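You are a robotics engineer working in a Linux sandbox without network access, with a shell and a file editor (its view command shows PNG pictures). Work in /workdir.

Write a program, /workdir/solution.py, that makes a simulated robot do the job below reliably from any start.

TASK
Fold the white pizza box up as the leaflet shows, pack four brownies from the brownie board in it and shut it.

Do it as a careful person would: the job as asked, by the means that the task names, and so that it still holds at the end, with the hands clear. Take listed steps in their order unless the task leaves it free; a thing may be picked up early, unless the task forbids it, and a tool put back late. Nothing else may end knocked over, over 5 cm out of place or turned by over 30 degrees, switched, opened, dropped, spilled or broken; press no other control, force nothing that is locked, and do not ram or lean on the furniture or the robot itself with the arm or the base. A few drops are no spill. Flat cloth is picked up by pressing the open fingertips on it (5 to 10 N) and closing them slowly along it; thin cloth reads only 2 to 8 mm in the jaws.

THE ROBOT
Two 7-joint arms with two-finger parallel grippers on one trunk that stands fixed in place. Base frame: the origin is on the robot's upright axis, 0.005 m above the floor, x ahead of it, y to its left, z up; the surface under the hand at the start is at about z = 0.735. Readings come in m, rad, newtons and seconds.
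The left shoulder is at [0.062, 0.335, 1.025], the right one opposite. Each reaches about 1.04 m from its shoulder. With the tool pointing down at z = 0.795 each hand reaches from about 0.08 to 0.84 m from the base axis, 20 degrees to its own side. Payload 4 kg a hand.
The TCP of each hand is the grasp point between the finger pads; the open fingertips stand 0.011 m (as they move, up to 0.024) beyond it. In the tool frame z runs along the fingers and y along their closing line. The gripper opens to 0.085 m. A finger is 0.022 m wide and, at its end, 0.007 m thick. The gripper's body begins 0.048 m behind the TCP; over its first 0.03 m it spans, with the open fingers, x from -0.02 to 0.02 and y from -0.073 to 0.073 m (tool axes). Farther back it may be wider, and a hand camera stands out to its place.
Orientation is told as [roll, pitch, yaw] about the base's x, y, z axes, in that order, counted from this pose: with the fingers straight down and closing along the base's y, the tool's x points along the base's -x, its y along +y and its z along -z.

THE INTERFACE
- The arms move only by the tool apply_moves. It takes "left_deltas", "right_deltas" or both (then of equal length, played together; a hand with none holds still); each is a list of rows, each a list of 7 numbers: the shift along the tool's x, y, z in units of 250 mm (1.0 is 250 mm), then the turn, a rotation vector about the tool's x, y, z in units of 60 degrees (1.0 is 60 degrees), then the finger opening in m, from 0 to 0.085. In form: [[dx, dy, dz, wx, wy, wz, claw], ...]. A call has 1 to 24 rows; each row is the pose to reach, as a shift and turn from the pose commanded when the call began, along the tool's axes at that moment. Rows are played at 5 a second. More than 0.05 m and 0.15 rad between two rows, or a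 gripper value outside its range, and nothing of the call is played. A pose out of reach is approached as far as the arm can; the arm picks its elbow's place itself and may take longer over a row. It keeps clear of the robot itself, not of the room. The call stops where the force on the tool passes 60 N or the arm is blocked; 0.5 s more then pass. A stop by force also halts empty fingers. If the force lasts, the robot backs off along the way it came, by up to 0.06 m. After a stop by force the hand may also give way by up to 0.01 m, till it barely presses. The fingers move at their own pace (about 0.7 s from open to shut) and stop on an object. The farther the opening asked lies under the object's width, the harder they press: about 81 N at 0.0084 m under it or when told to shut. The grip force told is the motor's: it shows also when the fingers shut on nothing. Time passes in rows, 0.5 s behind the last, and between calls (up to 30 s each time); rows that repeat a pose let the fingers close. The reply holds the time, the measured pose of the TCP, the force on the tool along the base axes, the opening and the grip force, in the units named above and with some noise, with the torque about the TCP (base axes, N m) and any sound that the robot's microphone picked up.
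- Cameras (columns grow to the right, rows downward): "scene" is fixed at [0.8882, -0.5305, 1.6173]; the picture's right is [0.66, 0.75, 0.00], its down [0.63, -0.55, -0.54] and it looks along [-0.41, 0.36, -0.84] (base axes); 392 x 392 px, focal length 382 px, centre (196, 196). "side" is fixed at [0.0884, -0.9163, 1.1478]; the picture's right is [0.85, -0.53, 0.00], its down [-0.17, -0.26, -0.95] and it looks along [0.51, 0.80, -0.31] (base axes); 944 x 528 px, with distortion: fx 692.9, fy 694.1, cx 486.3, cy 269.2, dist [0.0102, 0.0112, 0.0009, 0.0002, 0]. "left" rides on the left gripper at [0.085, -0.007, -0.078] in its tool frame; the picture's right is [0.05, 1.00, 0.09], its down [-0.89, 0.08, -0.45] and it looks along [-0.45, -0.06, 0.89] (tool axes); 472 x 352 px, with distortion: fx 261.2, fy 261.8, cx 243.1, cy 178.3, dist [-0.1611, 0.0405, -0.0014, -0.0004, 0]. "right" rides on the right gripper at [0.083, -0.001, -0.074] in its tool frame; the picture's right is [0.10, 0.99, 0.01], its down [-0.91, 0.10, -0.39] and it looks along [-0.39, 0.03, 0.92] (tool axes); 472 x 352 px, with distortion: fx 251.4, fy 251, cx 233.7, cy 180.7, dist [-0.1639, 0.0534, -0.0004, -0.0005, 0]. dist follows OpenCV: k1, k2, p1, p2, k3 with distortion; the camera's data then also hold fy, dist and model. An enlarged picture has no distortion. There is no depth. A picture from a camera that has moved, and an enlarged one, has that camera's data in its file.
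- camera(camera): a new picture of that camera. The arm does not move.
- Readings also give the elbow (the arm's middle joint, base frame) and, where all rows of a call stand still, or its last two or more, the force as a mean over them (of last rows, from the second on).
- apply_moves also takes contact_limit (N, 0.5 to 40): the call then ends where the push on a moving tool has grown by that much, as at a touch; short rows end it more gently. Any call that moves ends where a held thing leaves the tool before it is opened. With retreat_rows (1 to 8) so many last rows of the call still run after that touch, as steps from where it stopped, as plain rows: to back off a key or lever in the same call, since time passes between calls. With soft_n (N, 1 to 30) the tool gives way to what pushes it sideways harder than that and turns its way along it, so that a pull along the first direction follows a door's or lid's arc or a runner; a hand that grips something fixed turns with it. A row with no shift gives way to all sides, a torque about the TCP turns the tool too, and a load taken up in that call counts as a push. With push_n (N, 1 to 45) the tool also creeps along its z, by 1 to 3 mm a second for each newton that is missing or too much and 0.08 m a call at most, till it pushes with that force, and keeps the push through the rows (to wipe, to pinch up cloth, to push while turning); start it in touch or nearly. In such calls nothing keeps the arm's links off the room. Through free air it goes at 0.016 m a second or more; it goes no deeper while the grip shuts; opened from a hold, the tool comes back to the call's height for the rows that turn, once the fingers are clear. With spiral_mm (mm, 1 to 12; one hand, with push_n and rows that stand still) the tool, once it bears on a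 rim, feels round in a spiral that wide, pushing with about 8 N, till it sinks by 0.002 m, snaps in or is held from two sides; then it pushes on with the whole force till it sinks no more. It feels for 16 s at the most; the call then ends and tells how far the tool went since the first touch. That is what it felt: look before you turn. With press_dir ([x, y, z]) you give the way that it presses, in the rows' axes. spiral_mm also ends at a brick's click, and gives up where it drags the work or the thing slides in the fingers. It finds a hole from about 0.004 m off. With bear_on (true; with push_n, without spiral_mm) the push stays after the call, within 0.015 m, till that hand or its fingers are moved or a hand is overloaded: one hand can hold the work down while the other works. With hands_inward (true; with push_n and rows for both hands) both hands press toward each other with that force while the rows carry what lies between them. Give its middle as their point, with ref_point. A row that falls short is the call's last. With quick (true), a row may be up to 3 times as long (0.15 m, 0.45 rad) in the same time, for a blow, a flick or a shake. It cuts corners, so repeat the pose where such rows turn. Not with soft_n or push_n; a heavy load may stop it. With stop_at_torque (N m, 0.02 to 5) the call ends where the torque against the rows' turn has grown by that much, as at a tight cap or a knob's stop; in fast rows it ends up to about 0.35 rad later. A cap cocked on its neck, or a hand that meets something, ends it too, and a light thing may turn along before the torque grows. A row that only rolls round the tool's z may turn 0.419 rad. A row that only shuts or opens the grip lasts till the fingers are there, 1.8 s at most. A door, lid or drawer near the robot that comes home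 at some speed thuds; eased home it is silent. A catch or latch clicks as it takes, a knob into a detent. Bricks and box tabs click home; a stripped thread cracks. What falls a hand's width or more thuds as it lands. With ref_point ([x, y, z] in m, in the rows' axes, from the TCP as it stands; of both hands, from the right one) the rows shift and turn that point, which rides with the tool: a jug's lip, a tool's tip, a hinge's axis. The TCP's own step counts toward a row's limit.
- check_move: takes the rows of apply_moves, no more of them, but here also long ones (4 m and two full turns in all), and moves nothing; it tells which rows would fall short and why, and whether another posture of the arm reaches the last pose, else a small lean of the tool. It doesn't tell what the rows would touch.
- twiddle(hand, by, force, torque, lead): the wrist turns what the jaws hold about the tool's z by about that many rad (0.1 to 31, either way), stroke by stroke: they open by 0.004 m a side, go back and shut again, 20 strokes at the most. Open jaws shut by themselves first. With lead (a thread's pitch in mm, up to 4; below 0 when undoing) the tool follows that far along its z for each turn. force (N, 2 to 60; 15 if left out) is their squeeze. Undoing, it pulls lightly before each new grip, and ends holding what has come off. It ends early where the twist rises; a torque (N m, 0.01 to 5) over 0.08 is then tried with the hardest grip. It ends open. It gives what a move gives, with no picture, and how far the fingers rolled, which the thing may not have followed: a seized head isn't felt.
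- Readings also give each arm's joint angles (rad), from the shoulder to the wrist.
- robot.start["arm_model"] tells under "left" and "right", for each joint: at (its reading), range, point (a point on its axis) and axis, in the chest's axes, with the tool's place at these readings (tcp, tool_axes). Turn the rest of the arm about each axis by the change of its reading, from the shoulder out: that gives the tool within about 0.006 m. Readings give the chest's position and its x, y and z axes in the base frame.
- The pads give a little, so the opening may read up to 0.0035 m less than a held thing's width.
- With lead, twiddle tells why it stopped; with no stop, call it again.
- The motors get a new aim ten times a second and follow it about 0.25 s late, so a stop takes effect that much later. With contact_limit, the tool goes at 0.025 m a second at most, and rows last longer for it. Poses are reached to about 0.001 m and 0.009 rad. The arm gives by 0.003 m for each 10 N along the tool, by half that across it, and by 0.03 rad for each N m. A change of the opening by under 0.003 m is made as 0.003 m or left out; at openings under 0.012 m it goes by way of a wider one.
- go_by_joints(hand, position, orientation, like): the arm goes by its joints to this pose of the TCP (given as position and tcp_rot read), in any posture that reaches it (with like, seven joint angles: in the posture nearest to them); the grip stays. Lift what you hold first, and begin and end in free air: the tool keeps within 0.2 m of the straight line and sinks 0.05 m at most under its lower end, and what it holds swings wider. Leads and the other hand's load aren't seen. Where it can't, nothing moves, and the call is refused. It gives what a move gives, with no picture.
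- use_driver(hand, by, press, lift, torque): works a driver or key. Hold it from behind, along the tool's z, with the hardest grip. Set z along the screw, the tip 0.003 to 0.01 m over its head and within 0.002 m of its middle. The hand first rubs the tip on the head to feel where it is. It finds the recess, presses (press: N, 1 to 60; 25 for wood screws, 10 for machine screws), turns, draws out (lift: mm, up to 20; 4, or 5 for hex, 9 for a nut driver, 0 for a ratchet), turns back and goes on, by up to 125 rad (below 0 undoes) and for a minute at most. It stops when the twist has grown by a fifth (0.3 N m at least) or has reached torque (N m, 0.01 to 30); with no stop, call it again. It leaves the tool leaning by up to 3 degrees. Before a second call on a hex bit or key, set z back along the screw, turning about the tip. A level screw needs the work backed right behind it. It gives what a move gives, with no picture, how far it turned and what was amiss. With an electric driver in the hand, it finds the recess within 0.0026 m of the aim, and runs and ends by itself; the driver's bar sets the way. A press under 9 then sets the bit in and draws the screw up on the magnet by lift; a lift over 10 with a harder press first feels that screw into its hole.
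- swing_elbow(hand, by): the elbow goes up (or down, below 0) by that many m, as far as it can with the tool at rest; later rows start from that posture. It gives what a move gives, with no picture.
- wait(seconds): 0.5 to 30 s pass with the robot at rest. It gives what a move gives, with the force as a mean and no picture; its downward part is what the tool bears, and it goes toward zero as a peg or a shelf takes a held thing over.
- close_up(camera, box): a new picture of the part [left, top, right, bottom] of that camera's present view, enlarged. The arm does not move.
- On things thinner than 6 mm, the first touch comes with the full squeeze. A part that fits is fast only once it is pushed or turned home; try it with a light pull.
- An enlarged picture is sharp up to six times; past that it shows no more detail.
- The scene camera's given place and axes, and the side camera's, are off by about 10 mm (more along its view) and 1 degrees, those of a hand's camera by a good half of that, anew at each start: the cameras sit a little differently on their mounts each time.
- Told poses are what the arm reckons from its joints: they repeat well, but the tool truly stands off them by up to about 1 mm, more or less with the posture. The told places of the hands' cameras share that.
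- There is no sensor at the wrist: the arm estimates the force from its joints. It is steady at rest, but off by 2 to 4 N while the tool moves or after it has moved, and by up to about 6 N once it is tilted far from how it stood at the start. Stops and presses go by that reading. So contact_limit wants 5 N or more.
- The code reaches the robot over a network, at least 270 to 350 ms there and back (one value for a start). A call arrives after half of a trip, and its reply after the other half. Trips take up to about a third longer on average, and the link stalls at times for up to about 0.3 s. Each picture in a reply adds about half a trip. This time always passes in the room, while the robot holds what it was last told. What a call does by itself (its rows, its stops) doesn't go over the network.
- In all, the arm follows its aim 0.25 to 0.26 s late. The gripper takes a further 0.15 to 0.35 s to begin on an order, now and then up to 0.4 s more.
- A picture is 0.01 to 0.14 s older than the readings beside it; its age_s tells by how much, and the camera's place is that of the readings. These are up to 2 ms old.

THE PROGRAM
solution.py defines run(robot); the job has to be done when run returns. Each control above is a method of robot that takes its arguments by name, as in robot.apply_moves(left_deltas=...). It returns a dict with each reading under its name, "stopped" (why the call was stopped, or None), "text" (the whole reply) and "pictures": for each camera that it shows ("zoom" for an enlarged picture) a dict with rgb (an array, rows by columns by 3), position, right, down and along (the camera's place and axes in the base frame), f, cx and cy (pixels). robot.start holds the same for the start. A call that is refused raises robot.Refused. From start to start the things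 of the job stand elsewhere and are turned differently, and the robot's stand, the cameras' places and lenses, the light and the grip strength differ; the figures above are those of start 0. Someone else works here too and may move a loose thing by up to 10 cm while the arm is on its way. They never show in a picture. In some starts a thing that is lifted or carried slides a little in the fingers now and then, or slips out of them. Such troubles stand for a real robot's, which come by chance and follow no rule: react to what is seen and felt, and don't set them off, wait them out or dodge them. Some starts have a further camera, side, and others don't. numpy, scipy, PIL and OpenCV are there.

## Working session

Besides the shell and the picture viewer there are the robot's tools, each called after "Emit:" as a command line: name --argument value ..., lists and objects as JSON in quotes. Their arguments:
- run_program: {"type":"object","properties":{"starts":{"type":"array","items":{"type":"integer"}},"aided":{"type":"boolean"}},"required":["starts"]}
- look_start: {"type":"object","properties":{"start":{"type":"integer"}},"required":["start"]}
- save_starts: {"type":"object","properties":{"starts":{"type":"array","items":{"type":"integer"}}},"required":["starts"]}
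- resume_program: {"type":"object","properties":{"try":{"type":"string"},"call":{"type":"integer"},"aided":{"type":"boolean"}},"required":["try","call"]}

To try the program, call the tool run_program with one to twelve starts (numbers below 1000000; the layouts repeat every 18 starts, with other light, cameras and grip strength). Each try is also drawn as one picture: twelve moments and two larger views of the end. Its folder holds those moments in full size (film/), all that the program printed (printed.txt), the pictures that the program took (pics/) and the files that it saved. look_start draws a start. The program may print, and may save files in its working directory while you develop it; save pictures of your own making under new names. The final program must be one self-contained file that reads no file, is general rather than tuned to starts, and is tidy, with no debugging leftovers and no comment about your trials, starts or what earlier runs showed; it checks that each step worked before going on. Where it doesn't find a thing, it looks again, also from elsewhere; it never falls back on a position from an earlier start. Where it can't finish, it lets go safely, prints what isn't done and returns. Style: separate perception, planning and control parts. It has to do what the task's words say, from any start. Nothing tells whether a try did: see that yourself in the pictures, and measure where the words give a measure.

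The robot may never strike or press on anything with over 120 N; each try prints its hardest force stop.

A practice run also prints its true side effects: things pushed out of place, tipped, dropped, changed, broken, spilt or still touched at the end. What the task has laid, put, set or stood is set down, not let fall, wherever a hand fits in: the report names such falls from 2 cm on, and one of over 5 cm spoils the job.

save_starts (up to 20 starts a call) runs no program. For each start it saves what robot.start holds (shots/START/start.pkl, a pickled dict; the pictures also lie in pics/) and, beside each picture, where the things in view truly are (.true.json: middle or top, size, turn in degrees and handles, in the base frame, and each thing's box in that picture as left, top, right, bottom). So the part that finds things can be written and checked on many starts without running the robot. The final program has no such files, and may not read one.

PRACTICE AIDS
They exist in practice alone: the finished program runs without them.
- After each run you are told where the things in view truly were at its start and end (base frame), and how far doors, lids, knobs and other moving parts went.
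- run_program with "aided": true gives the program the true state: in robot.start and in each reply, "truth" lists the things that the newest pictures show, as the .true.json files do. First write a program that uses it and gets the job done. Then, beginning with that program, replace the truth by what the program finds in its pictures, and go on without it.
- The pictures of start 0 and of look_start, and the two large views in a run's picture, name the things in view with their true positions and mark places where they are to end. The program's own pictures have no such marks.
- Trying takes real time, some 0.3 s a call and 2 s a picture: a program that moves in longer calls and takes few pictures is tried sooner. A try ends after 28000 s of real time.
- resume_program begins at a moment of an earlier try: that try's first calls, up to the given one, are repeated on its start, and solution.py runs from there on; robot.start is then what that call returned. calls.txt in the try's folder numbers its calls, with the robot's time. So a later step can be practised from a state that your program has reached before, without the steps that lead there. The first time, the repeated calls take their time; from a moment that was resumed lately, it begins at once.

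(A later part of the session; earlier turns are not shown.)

```bash
cd /workdir && cat dev/src/2a_planning.py dev/src/2b_folds.py
```

```text
# ------------------------------------------------------------------------- planning

Stroke = namedtuple("Stroke", "poses step dwell", defaults=(40, 0))
SHOULDER = {"left": np.array([60.0, 335.0, 1025.0]), "right": np.array([60.0, -335.0, 1025.0])}
UPPER_ARM, FOREARM, WRIST = 421.0, 314.0, 310.0


def divided(start, poses, step, most_turn=0.14):
    """The way through the poses, cut into rows."""
    rows = []
    for pose in poses:
        rotation = Rotation.from_matrix(start.axes.T @ pose.axes).as_rotvec()
        shift = pose.tcp - start.tcp
        count = int(np.ceil(max(np.linalg.norm(shift) / step, np.linalg.norm(rotation) / most_turn, 0.5) - 1e-6))
        rows += [Pose(start.tcp + shift * k / count,
                      start.axes @ Rotation.from_rotvec(rotation * k / count).as_matrix(), pose.opening)
                 for k in range(1, count)] + [pose]
        start = pose
    return rows


def lean_and_roll(hand, pose):
    """The hand's lean as a rotation vector, and its camera's heading, counted round from the arm's."""
    axis = np.cross(UP, -pose.axes[:, 2])
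    lean = axis / max(np.linalg.norm(axis), 1e-9) * np.arccos(np.clip(-pose.axes[2, 2], -1, 1))
    camera = heading(Rotation.from_rotvec(-lean).apply(pose.axes[:, 0]))
    arm = heading(pose.tcp - WRIST * pose.axes[:, 2] - SHOULDER[hand])
    return lean, arm + wrap(camera - arm)


def free_way(hand, start, goal):
    """Poses on the straight line to the goal, on which the camera never faces its shoulder."""
    (lean0, roll0), (lean1, roll1) = lean_and_roll(hand, start), lean_and_roll(hand, goal)
    count = int(abs(roll1 - roll0) // 60) + 1
    return [Pose(start.tcp + (goal.tcp - start.tcp) * t,
                 Rotation.from_rotvec(lean0 + (lean1 - lean0) * t).as_matrix()
                 @ turn("z", roll0 + (roll1 - roll0) * t + 180) @ TOOL_DOWN, goal.opening)
            for t in np.arange(1, count) / count] + [goal]


def elbows(hand, wrists):
    """Where the elbow stands for these wrist places, if it is as high as it can be."""
    line = wrists - SHOULDER[hand]
    length = np.linalg.norm(line, axis=-1, keepdims=True)
    way = line / length
    along = np.clip((length ** 2 + UPPER_ARM ** 2 - FOREARM ** 2) / (2 * length), -UPPER_ARM, UPPER_ARM)
    across = UP - way * way[..., 2:]
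    across /= np.linalg.norm(across, axis=-1, keepdims=True)
    return SHOULDER[hand] + along * way + np.sqrt(UPPER_ARM ** 2 - along ** 2) * across


def reach_margin(hand, poses, shifts=np.zeros(3)):
    """How much reach is left at the worst of the poses, for each shift of them; a degree counts 2 mm."""
    fingers, camera = (np.array([pose.axes[:, k] for pose in poses]) for k in (2, 0))
    wrists = np.array([pose.tcp for pose in poses]) - WRIST * fingers + np.asarray(shifts)[..., None, :]
    length = np.linalg.norm(wrists - SHOULDER[hand], axis=-1)
    forearm = wrists - elbows(hand, wrists)
    forearm /= np.linalg.norm(forearm, axis=-1, keepdims=True)
    bend = np.degrees(np.arccos(np.clip((forearm * fingers).sum(axis=-1), -1, 1)))
    roll = np.degrees(np.arctan2((forearm * np.cross(fingers, camera)).sum(axis=-1), (forearm * camera).sum(axis=-1)))
    roll_left = 172 - np.abs(roll) + 3 * np.maximum(25 - bend, 0)
    return np.min([733 - length, length - 250, 3 * (116 - bend), 2 * roll_left], axis=(0, -1))


def arm_give(hand, pose):
    """How the arm yields to a force, in mm for each newton: pushed up, it also swings outward."""
    line = pose.tips - SHOULDER[hand]
    reach, axes = np.linalg.norm(line[:2]), turn("z", heading(line))
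    swing = np.clip((reach - 190) / 1200, 0.06, 0.27)
    return axes @ np.array([[0.6, 0, swing], [0, 0.6, 0], [swing, 0, 0.14 + reach / 1170]]) @ axes.T


def arm_spheres(hand, pose):
    wrist = pose.tcp - WRIST * pose.axes[:, 2]
    elbow = elbows(hand, wrist)
    links = np.vstack([np.linspace(SHOULDER[hand], elbow, 8), np.linspace(elbow, wrist, 7)])
    middles, radii = pose.spheres()
    return np.vstack([middles, links]), np.concatenate([radii, np.full(len(links), 52)])


def arm_gaps(hand, poses, other_poses):
    """The room between one arm in all these poses and the other arm in each of its own."""
    middles, radii = (np.concatenate(part) for part in zip(*(arm_spheres(hand, pose) for pose in poses)))
    others = [arm_spheres(OTHER[hand], pose) for pose in other_poses]
    return [(cdist(middles, other) - radii[:, None] - other_radii).min() + 30 for other, other_radii in others]


def poses_of(strokes):
    return [pose for stroke in strokes for pose in stroke.poses]


def survey_poses(hand, shift):
    side, y = (1, 300) if hand == "left" else (-1, -200)
    room = Frame(shift)
    return [room.hand(560, y, 1150, 0, 85, 45, 180), room.hand(480, y, 1060, 0, 85, 10, 180),
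            room.hand(460, y, 1060, side * 85, 85)]


def rest_pose(hand):
    return Frame().hand(480, 400 if hand == "left" else -250, 1020, -60 if hand == "left" else 60, 85)


def lookout_poses(spot, height):
    """Both hands over a spot, their cameras facing each other."""
    middle = Frame((np.clip(spot[0], 420, 640), np.clip(spot[1], 40, 250), spot[2]), -90)
    return {hand: middle.hand(side * 125, 0, height, outward(-side), 85, 15, outward(side))
            for hand, side in zip(HANDS, BOTH)}


def hover_pose(hand, spot, height, swing=0.0, lean=0.0):
    """Over a spot or as near as the arm gets at ease, the camera swung out of the arm's line."""
    line = (spot - SHOULDER[hand]) * (1, 1, 0)
    length = np.linalg.norm(line)
    x, y, _ = SHOULDER[hand] + line * np.clip(length, 400 + 330 * sind(lean), 620 + 330 * sind(lean)) / length
    return Frame((x, y, spot[2]), heading(line) + swing).hand(0, 0, height, 0, 85, lean, 180)


# The folds. A flap's frame lies on its crease, with x pointing outward along the flat flap.

def outward(side):
    return 90 - 90 * side


def pressing_pose(box, x, y, camera, lean, toward):
    """Shut fingers, their lowest corner on the box's floor."""
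    corner = 11 * abs(cosd(camera - toward)) + 7 * abs(sind(camera - toward))
    return box.hand(x, y, CARD + corner * sind(lean), camera, 0, lean, toward)


def side_strokes(box, side, camera):
    """A pad lifts the side wall by its edge, then folds it far over, so that it springs back upright."""
    flap = box.sub(side * SIDE_X, 0, yaw=outward(side))
    bite, radius = SIDE - 10.5, 0.7 * SIDE

    def pad(x, z):
        return flap.hand(x, 0, z + 0.7, camera - outward(side), 60, 6, 0, pad=0)

    over = [pad(SIDE, 2), pad(0.75 * SIDE, 0.41 * SIDE), pad(0.5 * SIDE, 0.58 * SIDE)]
    over += [pad(radius * cosd(a) + 1.5 * sind(a), 1.5 + radius * sind(a) - 1.5 * cosd(a))
             for a in np.linspace(90, 155, 5)]
    return [Stroke([pad(SIDE + 8, 70), pad(SIDE + 8, 8)]),
            Stroke([pad(SIDE + 8, -3), pad(bite, -3), pad(bite, -3)], 5),
            Stroke([pad(bite * cosd(a), (bite + 2) * sind(a)) for a in np.linspace(6, 55, 9)], 6),
            Stroke([pad(SIDE + 6, 23), pad(SIDE + 6, 3)], 12),
            Stroke(over, 9, dwell=6),
            Stroke(over[-2:2:-1] + [pad(0.5 * SIDE, radius + 5), pad(0.5 * SIDE, 80)], 15)]


def ear_strokes(box, side, end):
    """Shut fingers fold an ear far in, from where it springs back square, or to lean on the front wall."""
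    slope, far = 77, 170 if end > 0 else 140

    def behind(angle, up=16):
        thick = 1.5 + 11 * abs(sind(angle)) + 7 * abs(cosd(angle))
        along, inward = 36 * cosd(angle) + thick * sind(angle), 36 * sind(angle) - thick * cosd(angle)
        return box.hand(side * (SIDE_X + up * cosd(slope) - inward * sind(slope)), end * (EAR_Y + along),
                        1.5 + up * sind(slope) + inward * cosd(slope) / 2, 90, 0, 12, outward(side))

    return [Stroke([behind(-20, 70), behind(-20)]),
            Stroke([behind(a) for a in np.linspace(0, 90, 7)], 10),
            Stroke([behind(a) for a in np.linspace(90, far, 7)] + [behind(far)] * 3, 10),
            Stroke([behind(a) for a in np.linspace(far, 90, 4)] + [behind(90, 80)], 15)]


def upright_strokes(box, side):
    """Pushes a side wall back upright after its ears were folded."""
    flap = box.sub(side * SIDE_X, 0, yaw=outward(side))

    def tips(x, z):
        return flap.hand(x, 0, z, 90 - outward(side))

    return [Stroke([tips(30, 85), tips(30, 30)]), Stroke([tips(7, 30), tips(7, 30), tips(25, 30)], 8),
            Stroke([tips(30, 90)])]


def behind_edge(wall, bend, overlap):
    """Where an upright finger ends that touches the inner wall from behind."""
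    (edge_x, edge_z), (x, z) = (on_inner_wall(wall, bend, INNER_WALL - short) for short in (0, overlap))
    return (x, z) if x > edge_x else (edge_x, edge_z - overlap)


def front_lift_strokes(box):
    """A pad lifts the front's free edge and breaks its creases, that of the inner wall the more."""
    flap, length = front_frame(box), WALL + INNER_WALL

    def pad(x, z, lean=7):
        return flap.hand(x, 0, z + 0.7, -90, 50, lean, 0, pad=0)

    def on_edge(wall, bend, bite, lean):
        x, z = behind_edge(wall, bend, 3.5)
        return pad(x - bite, z, lean)

    way = [(3, 4, 10, 7), (6, 11, 10, 7), (9, 22, 9, 7), (13, 36, 7, 2), (19, 52, 5, -4), (28, 70, 3, -10),
           (34, 82, 3, -12)]
    return [Stroke([pad(length + 8, 90), pad(length + 8, 8)]),
            Stroke([pad(length + 8, -3), pad(length - 10, -3), pad(length - 10, -3)], 5),
            Stroke([pad(length - 11, 15), pad(length - 10, 5), pad(length + 3, 4), pad(length + 3, -1),
                    pad(length - 10, -1)], 4),
            Stroke([on_edge(*stage) for stage in way], 8),
            Stroke([pad(35, 75, -5), pad(80, 75, 0), pad(80, 110, 0)], 20)]


def front_roll_strokes(box, start=(12, 36)):
    """Stands the front up from these angles; then one pad backs it and the other rolls its inner wall over the ears."""
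    def inner_pad(x, z, opening=0, lean=0):
        return front_frame(box).hand(x, 0, z, -90, opening, lean, 0, pad=180)

    def shut_behind(wall, bend, gap=-2, overlap=7.5):
        x, z = behind_edge(wall, bend, overlap)
        return inner_pad(x + 7 + gap, z)

    def astride(inner, outer):
        span = np.subtract(outer, inner)
        return inner_pad(*inner, np.linalg.norm(span), -heading(span))

    ready = shut_behind(*start, 16, 12)
    way = [(start[0] + share * (79 - start[0]), bend) for share, bend in ((0.25, 58), (0.45, 74), (0.7, 83), (1, 89))]
    strokes = [Stroke([ready.shifted(55 * UP)] * 4 + [ready], 20),
               Stroke([shut_behind(*start, -4, 12)] + [shut_behind(*angles) for angles in way], 7),
               Stroke([inner_pad(-25, 53, opening) for opening in [*range(4, 49, 4), 48]]),
               Stroke([astride((-25, 52), (21, 38))], 7),
               Stroke([astride((-25, 52), (11, 38))] * 3 + [astride((-34, 51), (2, 37))], 4),
               Stroke([astride((-34, 42), (3, 35))], 4)]
    # An open fingertip curls if it is dragged, so it keeps to one spot of the card till that is steep.
    for angle, radius in ((15, 27.5), (30, 28), (45, 29), (56, 30), (63, 33), (63, 37)):
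        x, z = -6.5 - radius * cosd(angle) - 1.5 * sind(angle), 42 - radius * sind(angle)
        strokes.append(Stroke([astride((x, z), (4, min(z, 33)))] * 2, 5))
    # Leaning outward lifts the tabs over the floor.
    return strokes + [Stroke([inner_pad(2 - opening, 8, opening, lean)] * 3, 5)
                      for opening, lean in ((25, 0), (22, 1), (18, 3), (14, 5), (10, 7), (6, 0))]


def front_rock_strokes(box, height):
    """Pulls a little and rocks the squeezing fingers, which walks tabs on that stick on the floor."""
    return [Stroke([front_frame(box).hand(-3, 0, height + 4, -90, 4, lean, 0)] * 2, 5) for lean in (0, 6, 12, 0)]


def front_slot_strokes(box):
    """The inner pad draws the tabs down into their slots as it lets go."""
    def inner_pad(x, z, opening):
        return front_frame(box).hand(x, 0, z, -90, opening, pad=180)

    return [Stroke([inner_pad(-2, 8, 15)] * 3 + [inner_pad(-2, 0, 15)] * 3 + [inner_pad(-11, 1, 15)], 2),
            Stroke([inner_pad(-16, 6, 26)] * 3 + [inner_pad(-16, 76, 26)])]


def front_click_strokes(box):
    """Shut fingers press ever harder on the top of the front."""
    def tips(z):
        return front_frame(box).hand(-7, 0, z, -90)

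    return [Stroke([tips(70)] * 4 + [tips(52)]), *(Stroke([tips(z)], 4) for z in range(44, 20, -4))]


def lid_lift_strokes(box):
    """A pad lifts the lid by the edge of its flap till it stands, and the fingers take hold of it."""
    flap, length = box.sub(0, END_Y, yaw=90), WALL + LID + FLAP
    bite = LID + FLAP - 7

    def pad(x, z, lean=7):
        return flap.hand(x, 0, z + 0.8, -90, 44, lean, 0, pad=0)

    def on_lid(wall, slope, along=bite, lean=7):
        return pad(WALL * cosd(wall) + along * cosd(slope), WALL * sind(wall) + along * sind(slope) - 1, lean)

    standing = lid_frame(box, 8, 90)
    return [Stroke([pad(length + 8, 90), pad(length + 8, 8)]),
            Stroke([pad(length + 8, -3), pad(length - 7, -3), pad(length - 7, -3)], 5),
            Stroke([on_lid(2, 5), on_lid(4, 12)], 10),
            Stroke([on_lid(5, 22), on_lid(4, 35)], 12),
            Stroke([on_lid(2, 50), on_lid(2, 62)], 15),
            Stroke([on_lid(5, 75, 160, 3), on_lid(8, 89, 155, 0)], 20),
            Stroke([on_lid(8, 89, 125, 0)] + [standing.hand(0, 1.5 - gap / 2, 125, 0, gap) for gap in (30, 20, 10)]
                   + [standing.hand(0, 0, 125, 0, 1)] * 4)]


def back_wall_strokes(box):
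    """Pulls the held lid forward till the back wall stands, and lets both spring back."""
    def holding(wall, slope, opening=1, up=125):
        return lid_frame(box, wall, slope).hand(0, 0, up, 0, opening)

    return [Stroke([holding(25, 90), holding(45, 90), holding(60, 93)], 10),
            Stroke([holding(75, 97), holding(92, 100)], 10),
            Stroke([holding(70, 88), holding(50, 80)] + [holding(50, 80, 40)] * 4, 20),
            Stroke([holding(45, 70, 40), holding(45, 70, 40, 200)], 20)]


LID_AT_REST = (38.5, 72)


def wing_pinch(box, side, angle, opening, up=105):
    wing = lid_frame(box, *LID_AT_REST).sub(side * WING_X, 0, yaw=-side * angle)
    return wing.hand(side * 28, 0, up, 0, opening, 15, outward(side))


def wing_grasp_strokes(box, side):
    return [Stroke([box.hand(side * 112, 160, 215, 0, 50)] + [wing_pinch(box, side, 0, 50, up) for up in (138, 105)]),
            Stroke([wing_pinch(box, side, 0, 1)] * 2)]


def wing_turn_strokes(box, side):
    """Turns the held wing in as far as the fingers fit, and lets it go."""
    def turning(start, end, count):
        return [wing_pinch(box, side, angle, 1) for angle in np.linspace(start, end, count)]

    return [Stroke(turning(0, 60, 9)), Stroke(turning(60, 125, 9)),
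            Stroke(turning(125, 60, 5) + [wing_pinch(box, side, 60, 25)] * 2 + [wing_pinch(box, side, 60, 25, 200)])]


def across_wing(box, side, out, front, up=116, back=1.5, opening=None, lean=25, away=0):
    """One pad behind the lid near a wing's crease, the other by `out` and `front` from it, on the wing."""
    span = np.array([out / cosd(lean), front])
    width = np.linalg.norm(span)
    axes = turn("y", side * lean) @ turn("z", side * np.degrees(np.arctan2(*span)))
    pivot = lid_frame(box, LID_AT_REST[0] + 8, 90).sub(side * (WING_X - 20 + away), back, up, axes=axes)
    return pivot.hand(side * 11, -width / 2, 0, 0, width if opening is None else opening)


def wing_flatten_strokes(box, side):
    """Squeezes a wing flat against the lid, from where it springs back square."""
    def across(*place, **more):
        return across_wing(box, side, *place, **more)

    def folding(start, end, count):
        return [across(20 + 26 * cosd(a) + 1.5 * sind(a), 1.5 + 26 * sind(a) - 1.5 * cosd(a))
                for a in np.linspace(start, end, count)]

    return [Stroke([across(50, 35, up, 58, lean=0, away=55) for up in (170, 116)]
                   + [across(50, 35, 116, 58), across(50, 35), across(46, 24), across(46, 24)]),
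            Stroke(folding(55, 100, 7)), Stroke(folding(100, 140, 6)),
            Stroke([across(0, 14), across(0, 8), across(0, 7, opening=5)])]


def wing_release_strokes(box, side):
    return [Stroke([across_wing(box, side, 0, 7, opening=50), across_wing(box, side, 15, 60, back=45),
                    across_wing(box, side, 15, 60, 190, 60, lean=0, away=10)])]


def flap_pinch(box, share, angle, opening, up=12):
    """On the lid's flap, with the lid laid back by a share of the way that keeps the hand upright."""
    wall, slope = np.array(LID_AT_REST) * (1 - share) + np.array([28, 50]) * share
    return lid_frame(box, wall, slope).sub(-40, 0, LID, axes=turn("x", angle)).hand(0, 0, up, 0, opening)


def flap_grasp_strokes(box):
    return [Stroke([flap_pinch(box, 0, 0, 50, 60), flap_pinch(box, 0, 0, 50)]), Stroke([flap_pinch(box, 0, 0, 1)] * 2)]


def flap_turn_strokes(box):
    """Creases the flap only so far that its spring later holds the lid shut."""
    return [Stroke([flap_pinch(box, t, 100 * t, 1) for t in np.linspace(0, 1, 11)]),
            Stroke([flap_pinch(box, t, 50 + 50 * t, 1) for t in np.linspace(1, 0, 6)]),
            Stroke([flap_pinch(box, 0, 50, 30)] * 2 + [flap_pinch(box, 0, 50, 30, 60)])]


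BERTHS = [(-35, 37), (35, 37), (-35, -23), (35, -23)]
GRIP_HEIGHT = 4.0


def brownie_pose(place, height, opening):
    """The fingers astride a brownie's place, closing along its x."""
    return place.hand(0, 2, GRIP_HEIGHT + height, 90, opening, 8, -90)


def laying_strokes(box, berth, opening):
    place = box.sub(*berth, CARD)
    return [Stroke([brownie_pose(place, height, opening) for height in (60, 12)], 20),
            Stroke([brownie_pose(place, 0.5, opening)], 5)]


def shutting_turns(box):
    """Strokes of both hands in turn: the left lays the lid over, the right tucks its flap in."""
    def front(y, z, lean=45):
        return box.hand(0, y - 7 * cosd(lean), z - 7 * sind(lean), 0, 0, lean, -90)

    def back(y, z):
        return box.hand(0, y + 7, z, 0)

    def on_flap(slope, bend):
        angle = slope + bend
        return front(END_Y + LID * cosd(slope) + 20 * cosd(angle) + 1.5 * sind(angle),
                     1.5 + WALL + LID * sind(slope) + 20 * sind(angle) - 1.5 * cosd(angle), 30)

    return [("left", Stroke([back(250, 220), back(230, 58)])),
            ("right", Stroke([front(-100, 90), front(-100, 32), front(-79, 32)])),
            *(("left", Stroke([back(*spot)], 10)) for spot in ((130, 58), (100, 58), (80, 60), (62, 60), (48, 57))),
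            ("right", Stroke([front(-125, 40), front(-125, 135, 30), on_flap(143, 50)])),
            ("right", Stroke([on_flap(150, 50), on_flap(159, 50)], 10)),
            ("left", Stroke([back(55, 75), back(100, 60), back(100, 30), back(79, 30)], 20)),
            ("right", Stroke([on_flap(159, bend) for bend in (70, 85, 100, 112)], 5)),
            ("right", Stroke([on_flap(164, 112), on_flap(169, 108)], 5)),
            ("right", Stroke([front(-90, 55, 30), front(-90, 110, 20)], 15)),
            ("right", Stroke([front(-48, 100, 15), front(-48, 60, 15)], 15)),
            ("right", Stroke([front(-48, 46, 15)], 5))]
```

```bash
cd /workdir && cat dev/src/2c_places.py dev/src/3_control.py
```

```text
# Where the box has to lie for the folds, and how the other hand holds it down.

Work = namedtuple("Work", "hand parts stances")


def stances(spots, headings, leans=(25,)):
    return [(x, y, toward + roll, lean, toward)
            for (x, y), toward, lean, roll in itertools.product(spots, headings, leans, (0, 180))]


def side_stances(side):
    return stances([(-side * 40, 0)], outward(-side) + np.array([0, -30, 30, -60, 60]))


def near_hand(side):
    return "right" if side > 0 else "left"


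def side_work(side, hand, camera):
    return Work(hand, [partial(side_strokes, side=side, camera=camera)], side_stances(side))


def ears_work(side):
    parts = [partial(ear_strokes, side=side, end=end) for end in BOTH] + [partial(upright_strokes, side=side)]
    return Work(near_hand(side), parts, side_stances(side))


def wing_work(side):
    parts = (wing_grasp_strokes, wing_turn_strokes, wing_flatten_strokes, wing_release_strokes)
    return Work("left", [partial(part, side=side) for part in parts], TRAY_STANCES)


TRAY_STANCES = stances([(0, -25)], (-90, -120, -60), (20,)) + stances([(25, 0)], (0, -30), (20,))
FRONT_WORK = Work("right", [front_lift_strokes, front_roll_strokes],
                  stances([(0, 45), (-20, 38)], (135, 155)))
LID_WORK = Work("left", [lid_lift_strokes, back_wall_strokes], TRAY_STANCES)
FLAP_WORK = Work("left", [flap_grasp_strokes, flap_turn_strokes], TRAY_STANCES)
SHUTTING_WORK = Work("right", [lambda box: [stroke for hand, stroke in shutting_turns(box) if hand == "right"]], [])
PACKING_WORK = Work("right", [partial(laying_strokes, berth=berth, opening=40) for berth in BERTHS], [])


def margin(table, hand, poses, shifts=np.zeros(3)):
    """What is left of reach, of room round the hand and of table under low fingers, for each shift."""
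    middles, radii = (np.concatenate(part) for part in zip(*(pose.spheres() for pose in poses)))
    middles = middles + np.asarray(shifts)[..., None, :]
    aloft = 10 * np.maximum(middles[..., 2] - table.chart.height - 15, 0)
    room = np.minimum(table.clearance(middles) - radii + 10, 2 * table.from_edge(middles) + aloft)
    return np.minimum(reach_margin(hand, poses, shifts), room.min(axis=-1))


def work_margins(table, box, work, shifts=np.zeros(3)):
    """Margins of the working hand, and of the holding hand in each of its stances."""
    poses = poses_of([stroke for part in work.parts for stroke in part(box)])[::2]
    holding = [pressing_pose(box, *stance) for stance in work.stances]
    gaps = arm_gaps(work.hand, poses, holding)
    return margin(table, work.hand, poses, shifts), np.array(
        [np.minimum(margin(table, OTHER[work.hand], [pose], shifts), gap) for pose, gap in zip(holding, gaps)])


def work_margin(table, box, work, shifts=np.zeros(3)):
    working, holding = work_margins(table, box, work, shifts)
    return np.minimum(working, holding.max(axis=0)) if work.stances else working


def best_stance(table, box, work):
    return work.stances[np.minimum(work_margins(table, box, work)[1], 35).argmax()]


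def best_side(table, box, sides):
    """The side wall to raise next, and the work that does it with the most room."""
    options = [(side, side_work(side, hand, camera)) for side in sides
               for hand in (near_hand(side), near_hand(-side)) for camera in (90, -90)]
    return max(options, key=lambda option: min(work_margin(table, box, option[1]), 35))


def best_place(table, works, outline, yaws):
    """The place for the box that leaves these works the most room."""
    middle = np.array([480, 160, table.chart.height])
    shifts = np.array([(x, y, 0) for x in range(-90, 140, 10) for y in range(-140, 150, 10)])
    floor = np.array([(x * SIDE_X, y * END_Y, 0) for x in BOTH for y in BOTH])
    best = (np.inf, None)
    for yaw in yaws:
        box = Frame(middle, yaw)
        card, corners = (box.at(points) + shifts[:, None] for points in (outline, floor))
        margins = [work_margin(table, box, work, shifts) for work in works]
        margins += [2 * table.clearance(card).min(axis=1) - 20, table.from_edge(card).min(axis=1) + 50,
                    2 * table.from_edge(corners).min(axis=1) + 10]
        strain = np.exp(-np.clip(margins, -300, 100) / 12).sum(axis=0)
        if strain.min() < best[0]:
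            best = (strain.min(), Frame(middle + shifts[strain.argmin()], yaw))
    return best[1]


def sliding_way(table, grips, outline, start, goal):
    """The grip and the places by which the box is slid to open ground, turned there and slid to the goal."""
    pivot = (outline.min(axis=0) + outline.max(axis=0)) / 2
    first, last = start.at(pivot), goal.at(pivot)
    yaws = start.yaw + wrap(goal.yaw - start.yaw) * np.clip(np.arange(-4, 13) / 8, 0, 1)
    best = (np.inf, None)
    for x, y in itertools.product(range(-120, 121, 30), range(-60, 181, 30)):
        via = (first + last) / 2 + (x, y, 0)
        middles = np.vstack([np.linspace(first, via, 5), [via] * 7, np.linspace(via, last, 5)])
        places = [Frame(middle, yaw).sub(*-pivot) for middle, yaw in zip(middles, yaws)]
        card = np.array([place.at(outline) for place in places])
        room = np.concatenate([table.clearance(card).min(axis=1), table.from_edge(card).min(axis=1) + 25])
        cost = np.exp(-room / 10).sum() + np.linalg.norm(np.diff(middles, axis=0), axis=1).sum() / 500
        for grip in grips:
            strain = cost + 10 * np.exp(-margin(table, grip.hand, [grip.pose(place) for place in places]) / 15)
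            if strain < best[0]:
                best = (strain, (grip, places))
    return best[1]


class WallGrip(namedtuple("WallGrip", "hand x y camera thickness")):
    """A hold on a standing wall, by which the box is slid."""

    def pose(self, box, play=-2, height=18):
        return box.hand(self.x, self.y, height, self.camera, self.thickness + play)


def side_grips(side):
    return [WallGrip(hand, side * SIDE_X, 0, camera, CARD) for hand in HANDS for camera in (90, -90)]


TRAY_GRIPS = [WallGrip("right", 0, 3.5 - END_Y, camera, 3 * CARD) for camera in (180, 0)]


def best_grasp(table, brownies, others):
    """The brownie to take next, its place turned so that the fingers have most room on its x."""
    def merit(brownie):
        fingers = brownie.place.at([(x * (brownie.size / 2 + 12), y, 0) for x in BOTH for y in (-10, 0, 10)])
        room = min([20] + [beyond_block(other, fingers).min() for other in brownies + others
                           if np.linalg.norm(other.place.origin - brownie.place.origin) > 10])
        poses = [brownie_pose(brownie.place, height, 70) for height in (45, 70)]
        return min(room, margin(table, "right", poses)) - abs(wrap(brownie.place.yaw + 20)) / 30

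    return max((Block(place.sub(0, 0, yaw=by), size) for place, size in brownies for by in range(0, 360, 90)), key=merit)

# -------------------------------------------------------------------------- control

ELBOW_UP = [0, 0.5, 0, 1.6, 0, 1, 0]


class Arms:
    """Moves the hands through poses in the base frame, and takes pictures."""

    def __init__(self, robot):
        self.robot, self.reply = robot, robot.start
        self.commanded = {hand: self.pose(hand) for hand in HANDS}
        self.wanted = dict(self.commanded)
        self.mounts = {name: np.zeros(6) for name in ("scene",) + HANDS}
        self.heard = ""

    def pose(self, hand):
        axes = Rotation.from_euler("xyz", self.reply[hand + "_tcp_rot"]).as_matrix() @ TOOL_DOWN
        opening = float(np.clip(self.reply[hand + "_width"] * 1000, 0, 85))
        return Pose(np.array(self.reply[hand + "_position"]) * 1000, axes, opening)

    def force(self, hand):
        return np.array(self.reply[hand + "_ft_force"])

    def grip(self, hand):
        return self.reply[hand + "_grip_force"]

    def look(self, camera):
        picture = self.robot.camera(camera=camera)["pictures"][camera]
        return View(camera, picture, self.mounts[camera], {hand: self.pose(hand) for hand in HANDS})

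    def wait(self, seconds):
        self.reply = self.robot.wait(seconds=seconds)

    def rows(self, hand, poses):
        start = self.commanded[hand]
        return [[*((pose.tcp - start.tcp) @ start.axes / 250),
                 *(Rotation.from_matrix(start.axes.T @ pose.axes).as_rotvec() / np.radians(60)),
                 float(pose.opening) / 1000] for pose in poses]

    def move(self, step=40, touch=None, **ways):
        """Leads the hands through their poses, `step` at most in a row.

        With `touch`, ends at a push of that many newtons and tells whether there was one.
        """
        paths = {hand: divided(self.commanded[hand], way, step) for hand, way in ways.items()}
        options = {"contact_limit": touch} if touch else {}
        for _ in range(max(map(len, paths.values())) + 8):
            for hand in HANDS:
                if hand not in paths and self.wanted[hand] is not self.commanded[hand]:
                    paths[hand] = [self.wanted[hand]]
            paths = {hand: divided(self.commanded[hand], path, 45) for hand, path in paths.items()}
            count = max(map(len, paths.values()))
            paths = {hand: path + path[-1:] * (count - len(path)) for hand, path in paths.items()}
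            played = self.send({hand: path[:24] for hand, path in paths.items()}, options)
            if self.reply["stopped"] and "left the tool" not in self.reply["text"]:
                self.wanted.update({hand: self.commanded[hand] for hand in (ways if touch else HANDS)})
                if touch:
                    return True
                raise Failure("an arm was stopped: %s" % self.reply["stopped"])
            if played == count:
                return False
            paths = {hand: path[played:] for hand, path in paths.items()}
        raise Failure("an arm keeps stopping")

    def send(self, paths, options):
        """Plays one call, keeps track of the commanded poses and tells how many rows are behind."""
        self.reply = self.robot.apply_moves(
            **{hand + "_deltas": self.rows(hand, path) for hand, path in paths.items()}, **options)
        self.heard += self.reply.get("heard") or ""
        stop = re.search(r"stopped in row (\d+)", self.reply["text"])
        shortfalls = re.findall(r"(left|right) hand out of reach.*?row (\d+)", self.reply["text"])
        played = min([len(path) for path in paths.values()] + [int(row) for _, row in shortfalls])
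        for hand, path in paths.items():
            self.commanded[hand] = self.wanted[hand] = path[played - 1]
        if stop or self.reply["stopped"]:
            self.commanded = {hand: self.pose(hand).opened(self.wanted[hand].opening) for hand in HANDS}
            return (int(stop.group(1)) if stop else played) - 1
        for hand, _ in shortfalls:
            aim = self.wanted[hand]
            self.commanded[hand] = self.wanted[hand] = self.pose(hand).opened(aim.opening)
            if len(divided(self.commanded[hand], [aim], 15, 0.2)) > 1:
                raise Failure("the %s hand can't reach its place" % hand)
        return played

    def play(self, hand, strokes):
        for stroke in strokes:
            self.move(stroke.step, **{hand: stroke.poses})
            if stroke.dwell:
                self.wait(stroke.dwell)

    def travel(self, **goals):
        """Through free air, the wrists turning the way round that their joints allow."""
        self.move(**{hand: free_way(hand, self.commanded[hand], goal) for hand, goal in goals.items()})

    def rise(self, hand, level):
        """Eases any push, then goes straight up till the fingertips are at this level."""
        pose = self.commanded[hand]._replace(tcp=self.pose(hand).tcp)
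        if pose.tips[2] < level - 3:
            self.move(25, **{hand: [pose, pose, pose.shifted(UP * (level - pose.tips[2]))]})

    def press(self, hand, pose, force):
        """Pushes straight down on what lies under the fingertips in this pose."""
        self.move(**{hand: [pose.shifted(6 * UP)]})
        unloaded = self.force(hand)
        missing = 0.6 * force * UP
        for _ in range(4):
            pose = pose.shifted(-arm_give(hand, pose) @ missing)
            self.move(5, **{hand: [pose]})
            missing = force * UP - (self.force(hand) - unloaded)
            if np.linalg.norm(missing) < 3.5:
                break
        if missing[2] > 0.6 * force:
            raise Failure("the %s hand finds nothing to press on" % hand)

    def unwind(self, hand, goal):
        """Goes to a pose in free air with the elbow up and the wrist in the middle of its range."""
        try:
            self.reply = self.robot.go_by_joints(
                hand=hand, position=list(goal.tcp / 1000), like=ELBOW_UP,
                orientation=list(Rotation.from_matrix(goal.axes @ TOOL_DOWN).as_euler("xyz")))
        except self.robot.Refused:
            self.travel(**{hand: goal})
            return
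        reached = self.pose(hand) if self.reply["stopped"] else goal
        self.commanded[hand] = self.wanted[hand] = reached.opened(self.wanted[hand].opening)
```

```bash
cd /workdir && cat dev/dbg.py dev/run_a.py dev/resume.py dev/load.py dev/t_board.py dev/t_br.py dev/show.py; ls runs | tail -30
```

```text
import pickle,sys,traceback
np.set_printoptions(suppress=True,precision=1,linewidth=200)
def things(r):
    t=r.get('truth') or []
    return t['things'] if isinstance(t,dict) else t
SEEN={}; SHOTS=[]; JOB=[None]; TRUE={}; NCALL=[0]
def log(*a):
    with open('log.txt','a') as f: print(*a,file=f)
def ang(r):
    o=[]
    for t in things(r):
        k=''.join(w[0] for w in t['name'][16:].split()).upper()
        if 'now' in t and abs(t['now']-SEEN.get(k,0))>=2.5: o.append(k+'=%d'%t['now']); SEEN[k]=t['now']
        if t['name']=='white pizza box': TRUE['box']=Frame(np.array(t['centre'])*1000-[0,0,1.5],t['yaw']); TRUE['tilt']=t['tilt']
    return ' '.join(sorted(o))
def err():
    j=JOB[0]
    if j.box is None or 'box' not in TRUE: return ''
    return 'e(%.1f %.1f %.1f %.1f)'%(*j.box.local(TRUE['box'].origin),wrap(TRUE['box'].yaw-j.box.yaw))+(' tilt%d'%TRUE['tilt'] if TRUE['tilt']>1 else '')
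def _look(self,camera):
    r=self.robot.camera(camera=camera); picture=r['pictures'][camera]
    hands={h:self.pose(h) for h in HANDS}
    f=sys._getframe(1); names=[]
    while f and len(names)<8: names.append(f.f_code.co_name); f=f.f_back
    pickle.dump(dict(name=camera,picture=picture,hands={h:tuple(p) for h,p in hands.items()},truth=things(r),mount=self.mounts[camera].copy(),time=self.reply['time'],who=names,marks=list(JOB[0].marks),box=getattr(JOB[0],'box',None) and (JOB[0].box.origin,JOB[0].box.yaw)),open('v%03d.pkl'%len(SHOTS),'wb'))
    SHOTS.append(1); self.reply=dict(self.reply,truth=r.get('truth'))
    return View(camera,picture,self.mounts[camera],hands)
Arms.look=_look
class Counted:
    def __init__(s,r): s.r=r; s.start=r.start; s.Refused=r.Refused
    def __getattr__(s,n):
        def call(**k):
            NCALL[0]+=1; r=getattr(s.r,n)(**k)
            notes=[l[:170] for l in r['text'].split('\n') if any(w in l for w in('stopped in','out of reach','leant'))]
            if notes or r.get('heard'): log('  ! c%d'%NCALL[0],*notes,r.get('heard') or '')
            return r
        return call
def traced(cls,name,extra=lambda s,*a,**k:''):
    f=getattr(cls,name)
    def g(s,*a,**k):
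        try: return f(s,*a,**k)
        finally:
            A=JOB[0].arms; x=ang(A.reply)
            try: log('c%d t%d v%d %s'%(NCALL[0],A.reply['time'],len(SHOTS),name),extra(s,*a,**k),err(),x)
            except Exception as e: log('c%d'%NCALL[0],name,'?',e)
    setattr(cls,name,g)
def ints(v): return ','.join('%d'%round(x) for x in v)
place=lambda s,*a,**k:ints([*s.box.origin,s.box.yaw])
BR=[]
def brownies():
    b=[t for t in things(JOB[0].arms.reply) if t['name']=='brownie']
    return b
def berr(k):
    b=brownies()
    if not b: return '?'
    t=min(b,key=lambda t:np.linalg.norm(np.array(t['centre'])*1000-k.place.origin))
    return '(%s y%d s%.1f/%d t%d)'%(ints(k.place.local(np.array(t['centre'])*1000)),wrap(t['yaw']-k.place.yaw,90),k.size,t['size'][0]*1000,t.get('tilt',0))
traced(Job,'survey',place); traced(Job,'slide',place)
traced(Job,'locate',lambda s,*a,**k:'%.2f'%s.agreement)
traced(Job,'begin',lambda s,w:ints(s.arms.force(OTHER[w.hand]))+' gl%.2f'%s.glance)
for n in ('fold_ears_of','see_front','front_stands','is_shut'): traced(Job,n,lambda s,*a:np.round(s.note,2).tolist())
traced(Job,'close_in',lambda s,*a:berr(s.note[0])+berr(s.note[1])+' d%.2f w%.2f'%s.note[2:])
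traced(Job,'take',lambda s,p,z:'sq%.1f f%.1f '%(z-s.arms.pose('right').opening,s.arms.grip('right'))+berr(Block(p,z)))
traced(Job,'expect_held',lambda s,p,h:'d%.2f f%.1f '%(s.note,s.arms.grip('right'))+berr(Block(p.sub(0,0,h),0)))
traced(Arms,'play',lambda s,h,*a:'%s w%.1f g%d'%(h[0],s.pose(h).opening,s.grip(h)))
_print=print
def print(*a,**k):
    _print(*a,**k)
    if 'file' not in k: log('PRINT c%d'%NCALL[0],*a)
def front(j,hand='right'):
    A=j.arms; d={}
    for t in things(A.reply):
        k=''.join(w[0] for w in t['name'][16:].split()).upper()
        if 'now' in t: d[k]=t['now']
    ang(A.reply); f=front_frame(j.box); p=A.pose(hand)
    e=[f.local(p.tips+s*p.axes[:,1]*p.opening/2) for s in BOTH]; e.sort(key=lambda v:v[0])
    return 'c%d in(%.0f %.0f) out(%.0f %.0f) F(%s) g%d FW%s WT%s IW%s E%s %s'%(NCALL[0],e[0][0],e[0][2],e[1][0],e[1][2],ints((A.force(hand)@f.axes)[::2]),A.grip(hand),*[round(d.get(k,-99)) for k in ('FW','WT','IW','RFE')],err())
def each(j,strokes):
    for s in strokes:
        j.arms.move(s.step,right=s.poses); _print(front(j))

_init=Job.__init__
def init(s,r): _init(s,r); JOB[0]=s
Job.__init__=init
_run=run
def run(robot):
    try: _run(Counted(robot))
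    except Exception as e:
        print('CRASH',e); log(traceback.format_exc()[-900:])
    log('END',' '.join('%s=%d'%kv for kv in sorted(SEEN.items())))
# usage: resume.py RUN VIEW_INDEX 'statements'   (box = fit of views VIEW_INDEX-2, VIEW_INDEX-1)
import sys,base64,zlib,subprocess
__name__='x'
exec(open('/workdir/dev/t_br.py').read())
run,k,code=sys.argv[1].replace('_','_start'),int(sys.argv[2]),sys.argv[3]
fs,t=rebuild(run)
vs=[load(f) for f in fs[k-2:k]]
d=pickle.load(open(fs[k],'rb')) if k<len(fs) else None
keys=vs[0].d.get('marks') or eval(sys.argv[4])
allm={**FLAT_PARTS,**TRAY_PARTS}
box=Frame(*d['box']) if d and 'slide' not in d['who'] else fit_shape(vs,edges(*[allm[x] for x in keys]),Frame(*vs[0].d['box']),(12,6,3))[0]
L=lambda a:np.asarray(a).tolist()
st=dict(mounts={v.name:L(v.mount) for v in vs},box=(L(box.origin),float(box.yaw)),keys=keys,h=float(t.chart.height),edges=[(L(e.origin),float(e.yaw)) for e in t.edges],
        board=(L(t.board.place.origin),float(t.board.place.yaw),float(t.board.size)),stand=base64.b64encode(zlib.compress(np.packbits(t.to_stand==0).tobytes())).decode())
open('/tmp/resume_part.py','w').write('''
import base64,zlib
ST=%r
def restored(robot):
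    j=JOB[0]=Job(Counted(robot))
    for n,m in ST['mounts'].items(): j.arms.mounts[n][:]=m
    j.box=Frame(*ST['box']); allm={**FLAT_PARTS,**TRAY_PARTS}; j.marks={k:allm[k] for k in ST['keys']}
    if 'lid' not in j.marks: j.headroom['left']=225
    t=j.table=Table.__new__(Table); t.chart=Chart((100, -700), (1100, 800),ST['h'],5.0); t.edges=[Frame(*e) for e in ST['edges']]
    t.board=Block(Frame(*ST['board'][:2]),ST['board'][2]); sh=t.chart.points.shape[:2]
    m=np.unpackbits(np.frombuffer(zlib.decompress(base64.b64decode(ST['stand'])),np.uint8))[:sh[0]*sh[1]].reshape(sh)
    t.to_stand=5*ndimage.distance_transform_edt(m==0)
    return j
def run(robot):
    j=restored(robot); A=j.arms
    try:
%s
    except Exception as e:
        print('FAILED',e); log(traceback.format_exc()[-600:])
    log('END',' '.join('%%s=%%d'%%kv for kv in sorted(SEEN.items())))
'''%(st,'\n'.join('        '+l for l in code.split('\n'))))
subprocess.run(['dev/build.sh','dev/dbg.py','/tmp/resume_part.py'])
print(st['box'])
import pickle,glob,json,time,sys,os
exec(''.join(open(f).read() for f in sorted(glob.glob('/workdir/dev/src/*.py'))))
np.set_printoptions(suppress=True,precision=1,linewidth=200)
def load(f,mounts=None):
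    d=pickle.load(open(f,'rb'))
    v=View(d['name'],d['picture'],d['mount'] if mounts is None else mounts[d['name']],{h:Pose(*p) for h,p in d['hands'].items()})
    v.truth=d['truth']; v.d=d
    return v
def grid(ims,cols,out='/workdir/pics/m.png'):
    H=max(i.shape[0] for i in ims);W=max(i.shape[1] for i in ims)
    M=np.zeros((H*((len(ims)+cols-1)//cols),W*cols,3),np.uint8)
    for k,i in enumerate(ims):
        i=np.clip(i,0,255).astype(np.uint8); i=i if i.ndim==3 else i[...,None]
        M[k//cols*H:k//cols*H+i.shape[0],k%cols*W:k%cols*W+i.shape[1]]=i
    cv2.imwrite(out,M[...,::-1])
def tables():
    out={}
    for s,(d,o,yaw) in pickle.load(open('/workdir/dev/tables.pkl','rb')).items():
        t=Table.__new__(Table); t.__dict__.update(d); t.chart=Chart.__new__(Chart); t.chart.__dict__.update(d['chart'])
        t.edges=[Frame(*e) for e in d['edges']]; t.board=Block(Frame(*d['board'][:2]),d['board'][2]); out[s]=(t,Frame(o,yaw))
    return out
exec(open('/workdir/dev/load.py').read())
from multiprocessing import Pool
D=pickle.load(open('dev/surveys.pkl','rb'))
def one(s):
    fs,mounts,b,T=D[s]; views=[load(f,mounts) for f in fs]
    t=Table(views,Frame(np.array(T['centre'])*1000-[0,0,1.5],T['yaw']))
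    try: B=find_board(views[2:6],t)
    except Failure: return '%d none'%s
    e=np.array(b['centre'][:2])*1000-B.place.origin[:2]
    return '%d:%s %d %d'%(s,e.round().astype(int),round(wrap(b['yaw']-B.place.yaw,90)),B.size-b['size'][0]*1000)
print(' | '.join(Pool(4).map(one,sorted(D))))
exec(open('/workdir/dev/load.py').read())
def rebuild(run):
    fs=sorted(glob.glob('runs/%s/v*.pkl'%run))
    last=[pickle.load(open(f,'rb')) for f in fs[12:14]]
    mounts={d['name']:d['mount'] for d in last}
    views=[load(f,mounts) for f in fs[:12]]
    box=Frame(*last[0]['box'])
    t=Table(views,box); t.board=find_board(views[2:6],t)
    return fs,t
if __name__=='__main__':
  for run in ['050_start0','050_start1','050_start10']:
    fs,t=rebuild(run)
    for f in fs[34:46]:
        v=load(f); box=Frame(*v.d['box'])
        print(run,f[-8:],v.name,v.d['who'][:4],'clear %.2f'%v.clear.mean())
        if v.name=='right' and 'sort_brownies' in v.d['who']:
            top = t.chart.height + BOARD_HEIGHT / 2 + BROWNIE_HEIGHT
            sp=dark_spots(v, v.eye - 230, v.eye + 230, top)
            print('   spots',box.local(sp)[:,:2].tolist())
            for b in find_brownies(v,t,box): print('   ',box.local(b.place.origin),b.size,darkness(v,b.place))
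exec(open('/workdir/dev/load.py').read())
# usage: show.py cols scale run:idx,idx ...
ims=[]
for a in sys.argv[3:]:
    r,ks=a.split(':')
    for k in ks.split(','):
        fs=sorted(glob.glob('runs/%s/v*.pkl'%r.replace('_','_start'))); d=pickle.load(open(fs[int(k)],'rb')); im=np.array(d['picture']['rgb'],np.uint8)
        im=cv2.resize(im,None,fx=float(sys.argv[2]),fy=float(sys.argv[2]),interpolation=cv2.INTER_CUBIC)
        cv2.putText(im,r+':'+k,(3,12),0,0.4,(0,255,0)); ims.append(im)
grid(ims,int(sys.argv[1]))
047_start35
048_start0
048_start1
048_start13
048_start5
049_start0
050_start0
050_start1
050_start10
050_start6
051_start6
052_start6
053_start6
054_start6
055_start6
056_start6
057_start6
058_start6
059_start0
059_start1
059_start2
059_start3
059_start4
059_start5
060_start2
061_start2
062_start2
063_start2
064_start2
065_start2
```

```bash
cd /workdir && ls runs/059_start0 | head -5; ls runs/059_start0 | wc -l; tail -42 runs/059_start0/log.txt; python3 dev/t_board.py
```

```text
calls.txt
film
film.png
log.txt
pics
104
c271 t591 v58 locate 0.99 e(0.5 0.7 0.9 0.1) 
c274 t593 v60 locate 0.99 e(0.5 0.7 0.9 0.1) 
c277 t598 v61 close_in (99,-291,22 y-25 s43.7/46 t0)(91,-271,22 y-26 s44.6/46 t0) d0.28 w0.00 e(0.5 0.7 0.9 0.1) 
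PRINT c277 Trying again: the brownie isn't where it was.
c283 t606 v63 locate 0.99 e(0.3 0.7 0.9 0.1) 
c288 t614 v65 close_in (1,0,13 y2 s43.7/46 t0)(1,-1,13 y2 s43.7/46 t0) d0.51 w0.00 e(0.3 0.7 0.9 0.1) 
c297 t628 v65 take sq9.9 f3.6 (2,-1,13 y0 s46.2/46 t0) e(0.3 0.7 0.9 0.1) 
c299 t630 v66 expect_held d0.65 f3.3 (2,-1,14 y0 s0.0/46 t0) e(0.3 0.7 0.9 0.1) 
c301 t635 v67 expect_held d0.63 f4.1 (2,-1,13 y0 s0.0/46 t0) e(0.3 0.7 0.9 0.1) 
c303 t638 v67 play r w36.3 g4 e(0.3 0.7 0.9 0.1) 
c308 t645 v69 locate 0.99 e(0.6 0.7 0.9 0.1) 
c313 t654 v71 close_in (1,1,13 y0 s43.7/46 t0)(1,0,13 y-1 s42.8/46 t0) d0.46 w0.00 e(0.6 0.7 0.9 0.1) 
c322 t668 v71 take sq9.9 f3.5 (1,0,13 y0 s46.2/46 t0) e(0.6 0.7 0.9 0.1) 
c324 t670 v72 expect_held d0.63 f4.2 (2,1,13 y0 s0.0/46 t0) e(0.6 0.7 0.9 0.1) 
c326 t675 v73 expect_held d0.68 f3.5 (2,0,13 y0 s0.0/46 t0) e(0.6 0.7 0.9 0.1) 
c328 t678 v73 play r w36.3 g3 e(0.6 0.7 0.9 0.1) 
c333 t684 v75 locate 0.99 e(0.6 0.7 0.9 0.1) 
c338 t694 v77 close_in (0,1,13 y-2 s43.7/46 t0)(1,0,13 y0 s43.3/46 t0) d0.58 w0.00 e(0.6 0.7 0.9 0.1) 
c347 t708 v77 take sq9.9 f3.9 (2,0,13 y0 s46.2/46 t0) e(0.6 0.7 0.9 0.1) 
c349 t710 v78 expect_held d0.64 f3.5 (2,-1,14 y0 s0.0/46 t0) e(0.6 0.7 0.9 0.1) 
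c351 t714 v79 expect_held d0.50 f3.7 (2,0,13 y0 s0.0/46 t0) e(0.6 0.7 0.9 0.1) 
c353 t718 v79 play r w36.3 g4 e(0.6 0.7 0.9 0.1) 
c358 t725 v81 locate 0.99 e(0.6 0.7 0.9 0.1) 
c361 t730 v82 close_in (-3,24,13 y0 s51.9/46 t0)(1,0,13 y-1 s43.3/46 t0) d0.44 w0.02 e(0.6 0.7 0.9 0.1) 
PRINT c361 Trying again: the brownie isn't where it was.
c367 t738 v84 locate 0.99 e(0.4 0.7 0.9 0.1) 
c370 t744 v85 close_in (-3,25,13 y0 s51.5/46 t0)(-15,43,13 y0 s44.2/46 t0) d-0.00 w0.00 e(0.4 0.7 0.9 0.1) 
PRINT c370 Trying again: the brownie isn't where it was.
c376 t752 v87 locate 0.99 e(0.5 0.9 0.9 0.1) 
c379 t757 v88 close_in (-7,28,13 y-1 s46.0/46 t0)(9,43,13 y0 s42.8/46 t0) d0.13 w0.00 e(0.5 0.9 0.9 0.1) 
PRINT c379 Trying again: the brownie isn't where it was.
c385 t765 v90 locate 0.99 e(0.7 0.6 0.9 0.1) 
c388 t770 v91 close_in (-2,24,13 y-1 s51.5/46 t0)(1,0,13 y0 s43.3/46 t0) d0.46 w0.04 e(0.7 0.6 0.9 0.1) 
PRINT c388 Trying again: the brownie isn't where it was.
c394 t779 v93 locate 0.99 e(0.5 0.7 0.9 0.2) 
c397 t784 v94 close_in (-3,24,13 y0 s51.5/46 t0)(1,0,13 y0 s43.7/46 t0) d0.45 w0.01 e(0.5 0.7 0.9 0.2) 
PRINT c397 Trying again: the brownie isn't where it was.
c403 t793 v96 locate 0.98 e(0.2 0.6 0.9 0.1) 
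c406 t799 v97 close_in (-4,24,13 y0 s51.9/46 t0)(0,7,13 y0 s42.8/46 t0) d0.42 w0.01 e(0.2 0.6 0.9 0.1) 
PRINT c406 Trying again: the brownie isn't where it was.
PRINT c409 Stopped: not all four brownies are in the box. Not done: packing the brownies, shutting the box.
END BW=33 FW=90 IW=98 L=38 LBE=92 LF=48 LFE=89 LLW=92 LS=88 RBE=92 RFE=89 RLW=93 RS=88 WT=80
0:[1 0] -1 -2 | 1:[ 0 -1] 0 0 | 2:[ -92 -100] -24 -27 | 3:[ 0 -1] 0 -2 | 4:[18 40] -6 -16 | 5:[1 1] 1 -5 | 6:[-1 -1] 0 -1 | 10:[-1 -1] 1 -2 | 13:[ 1 -1] 0 0 | 18:[1 0] 0 -2 | 19:[5 1] 0 3 | 23:[1 0] 0 -3 | 25:[2 0] 0 -3 | 26:[ 1 -1] 0 -1 | 27:[0 1] 0 -2 | 28:[0 0] 0 -2 | 29:[ 0 -1] 0 0 | 31:[ 1 -1] 1 -2 | 32:[1 1] 0 -2 | 33:[0 1] 0 -3 | 35:[0 1] 0 -2
```

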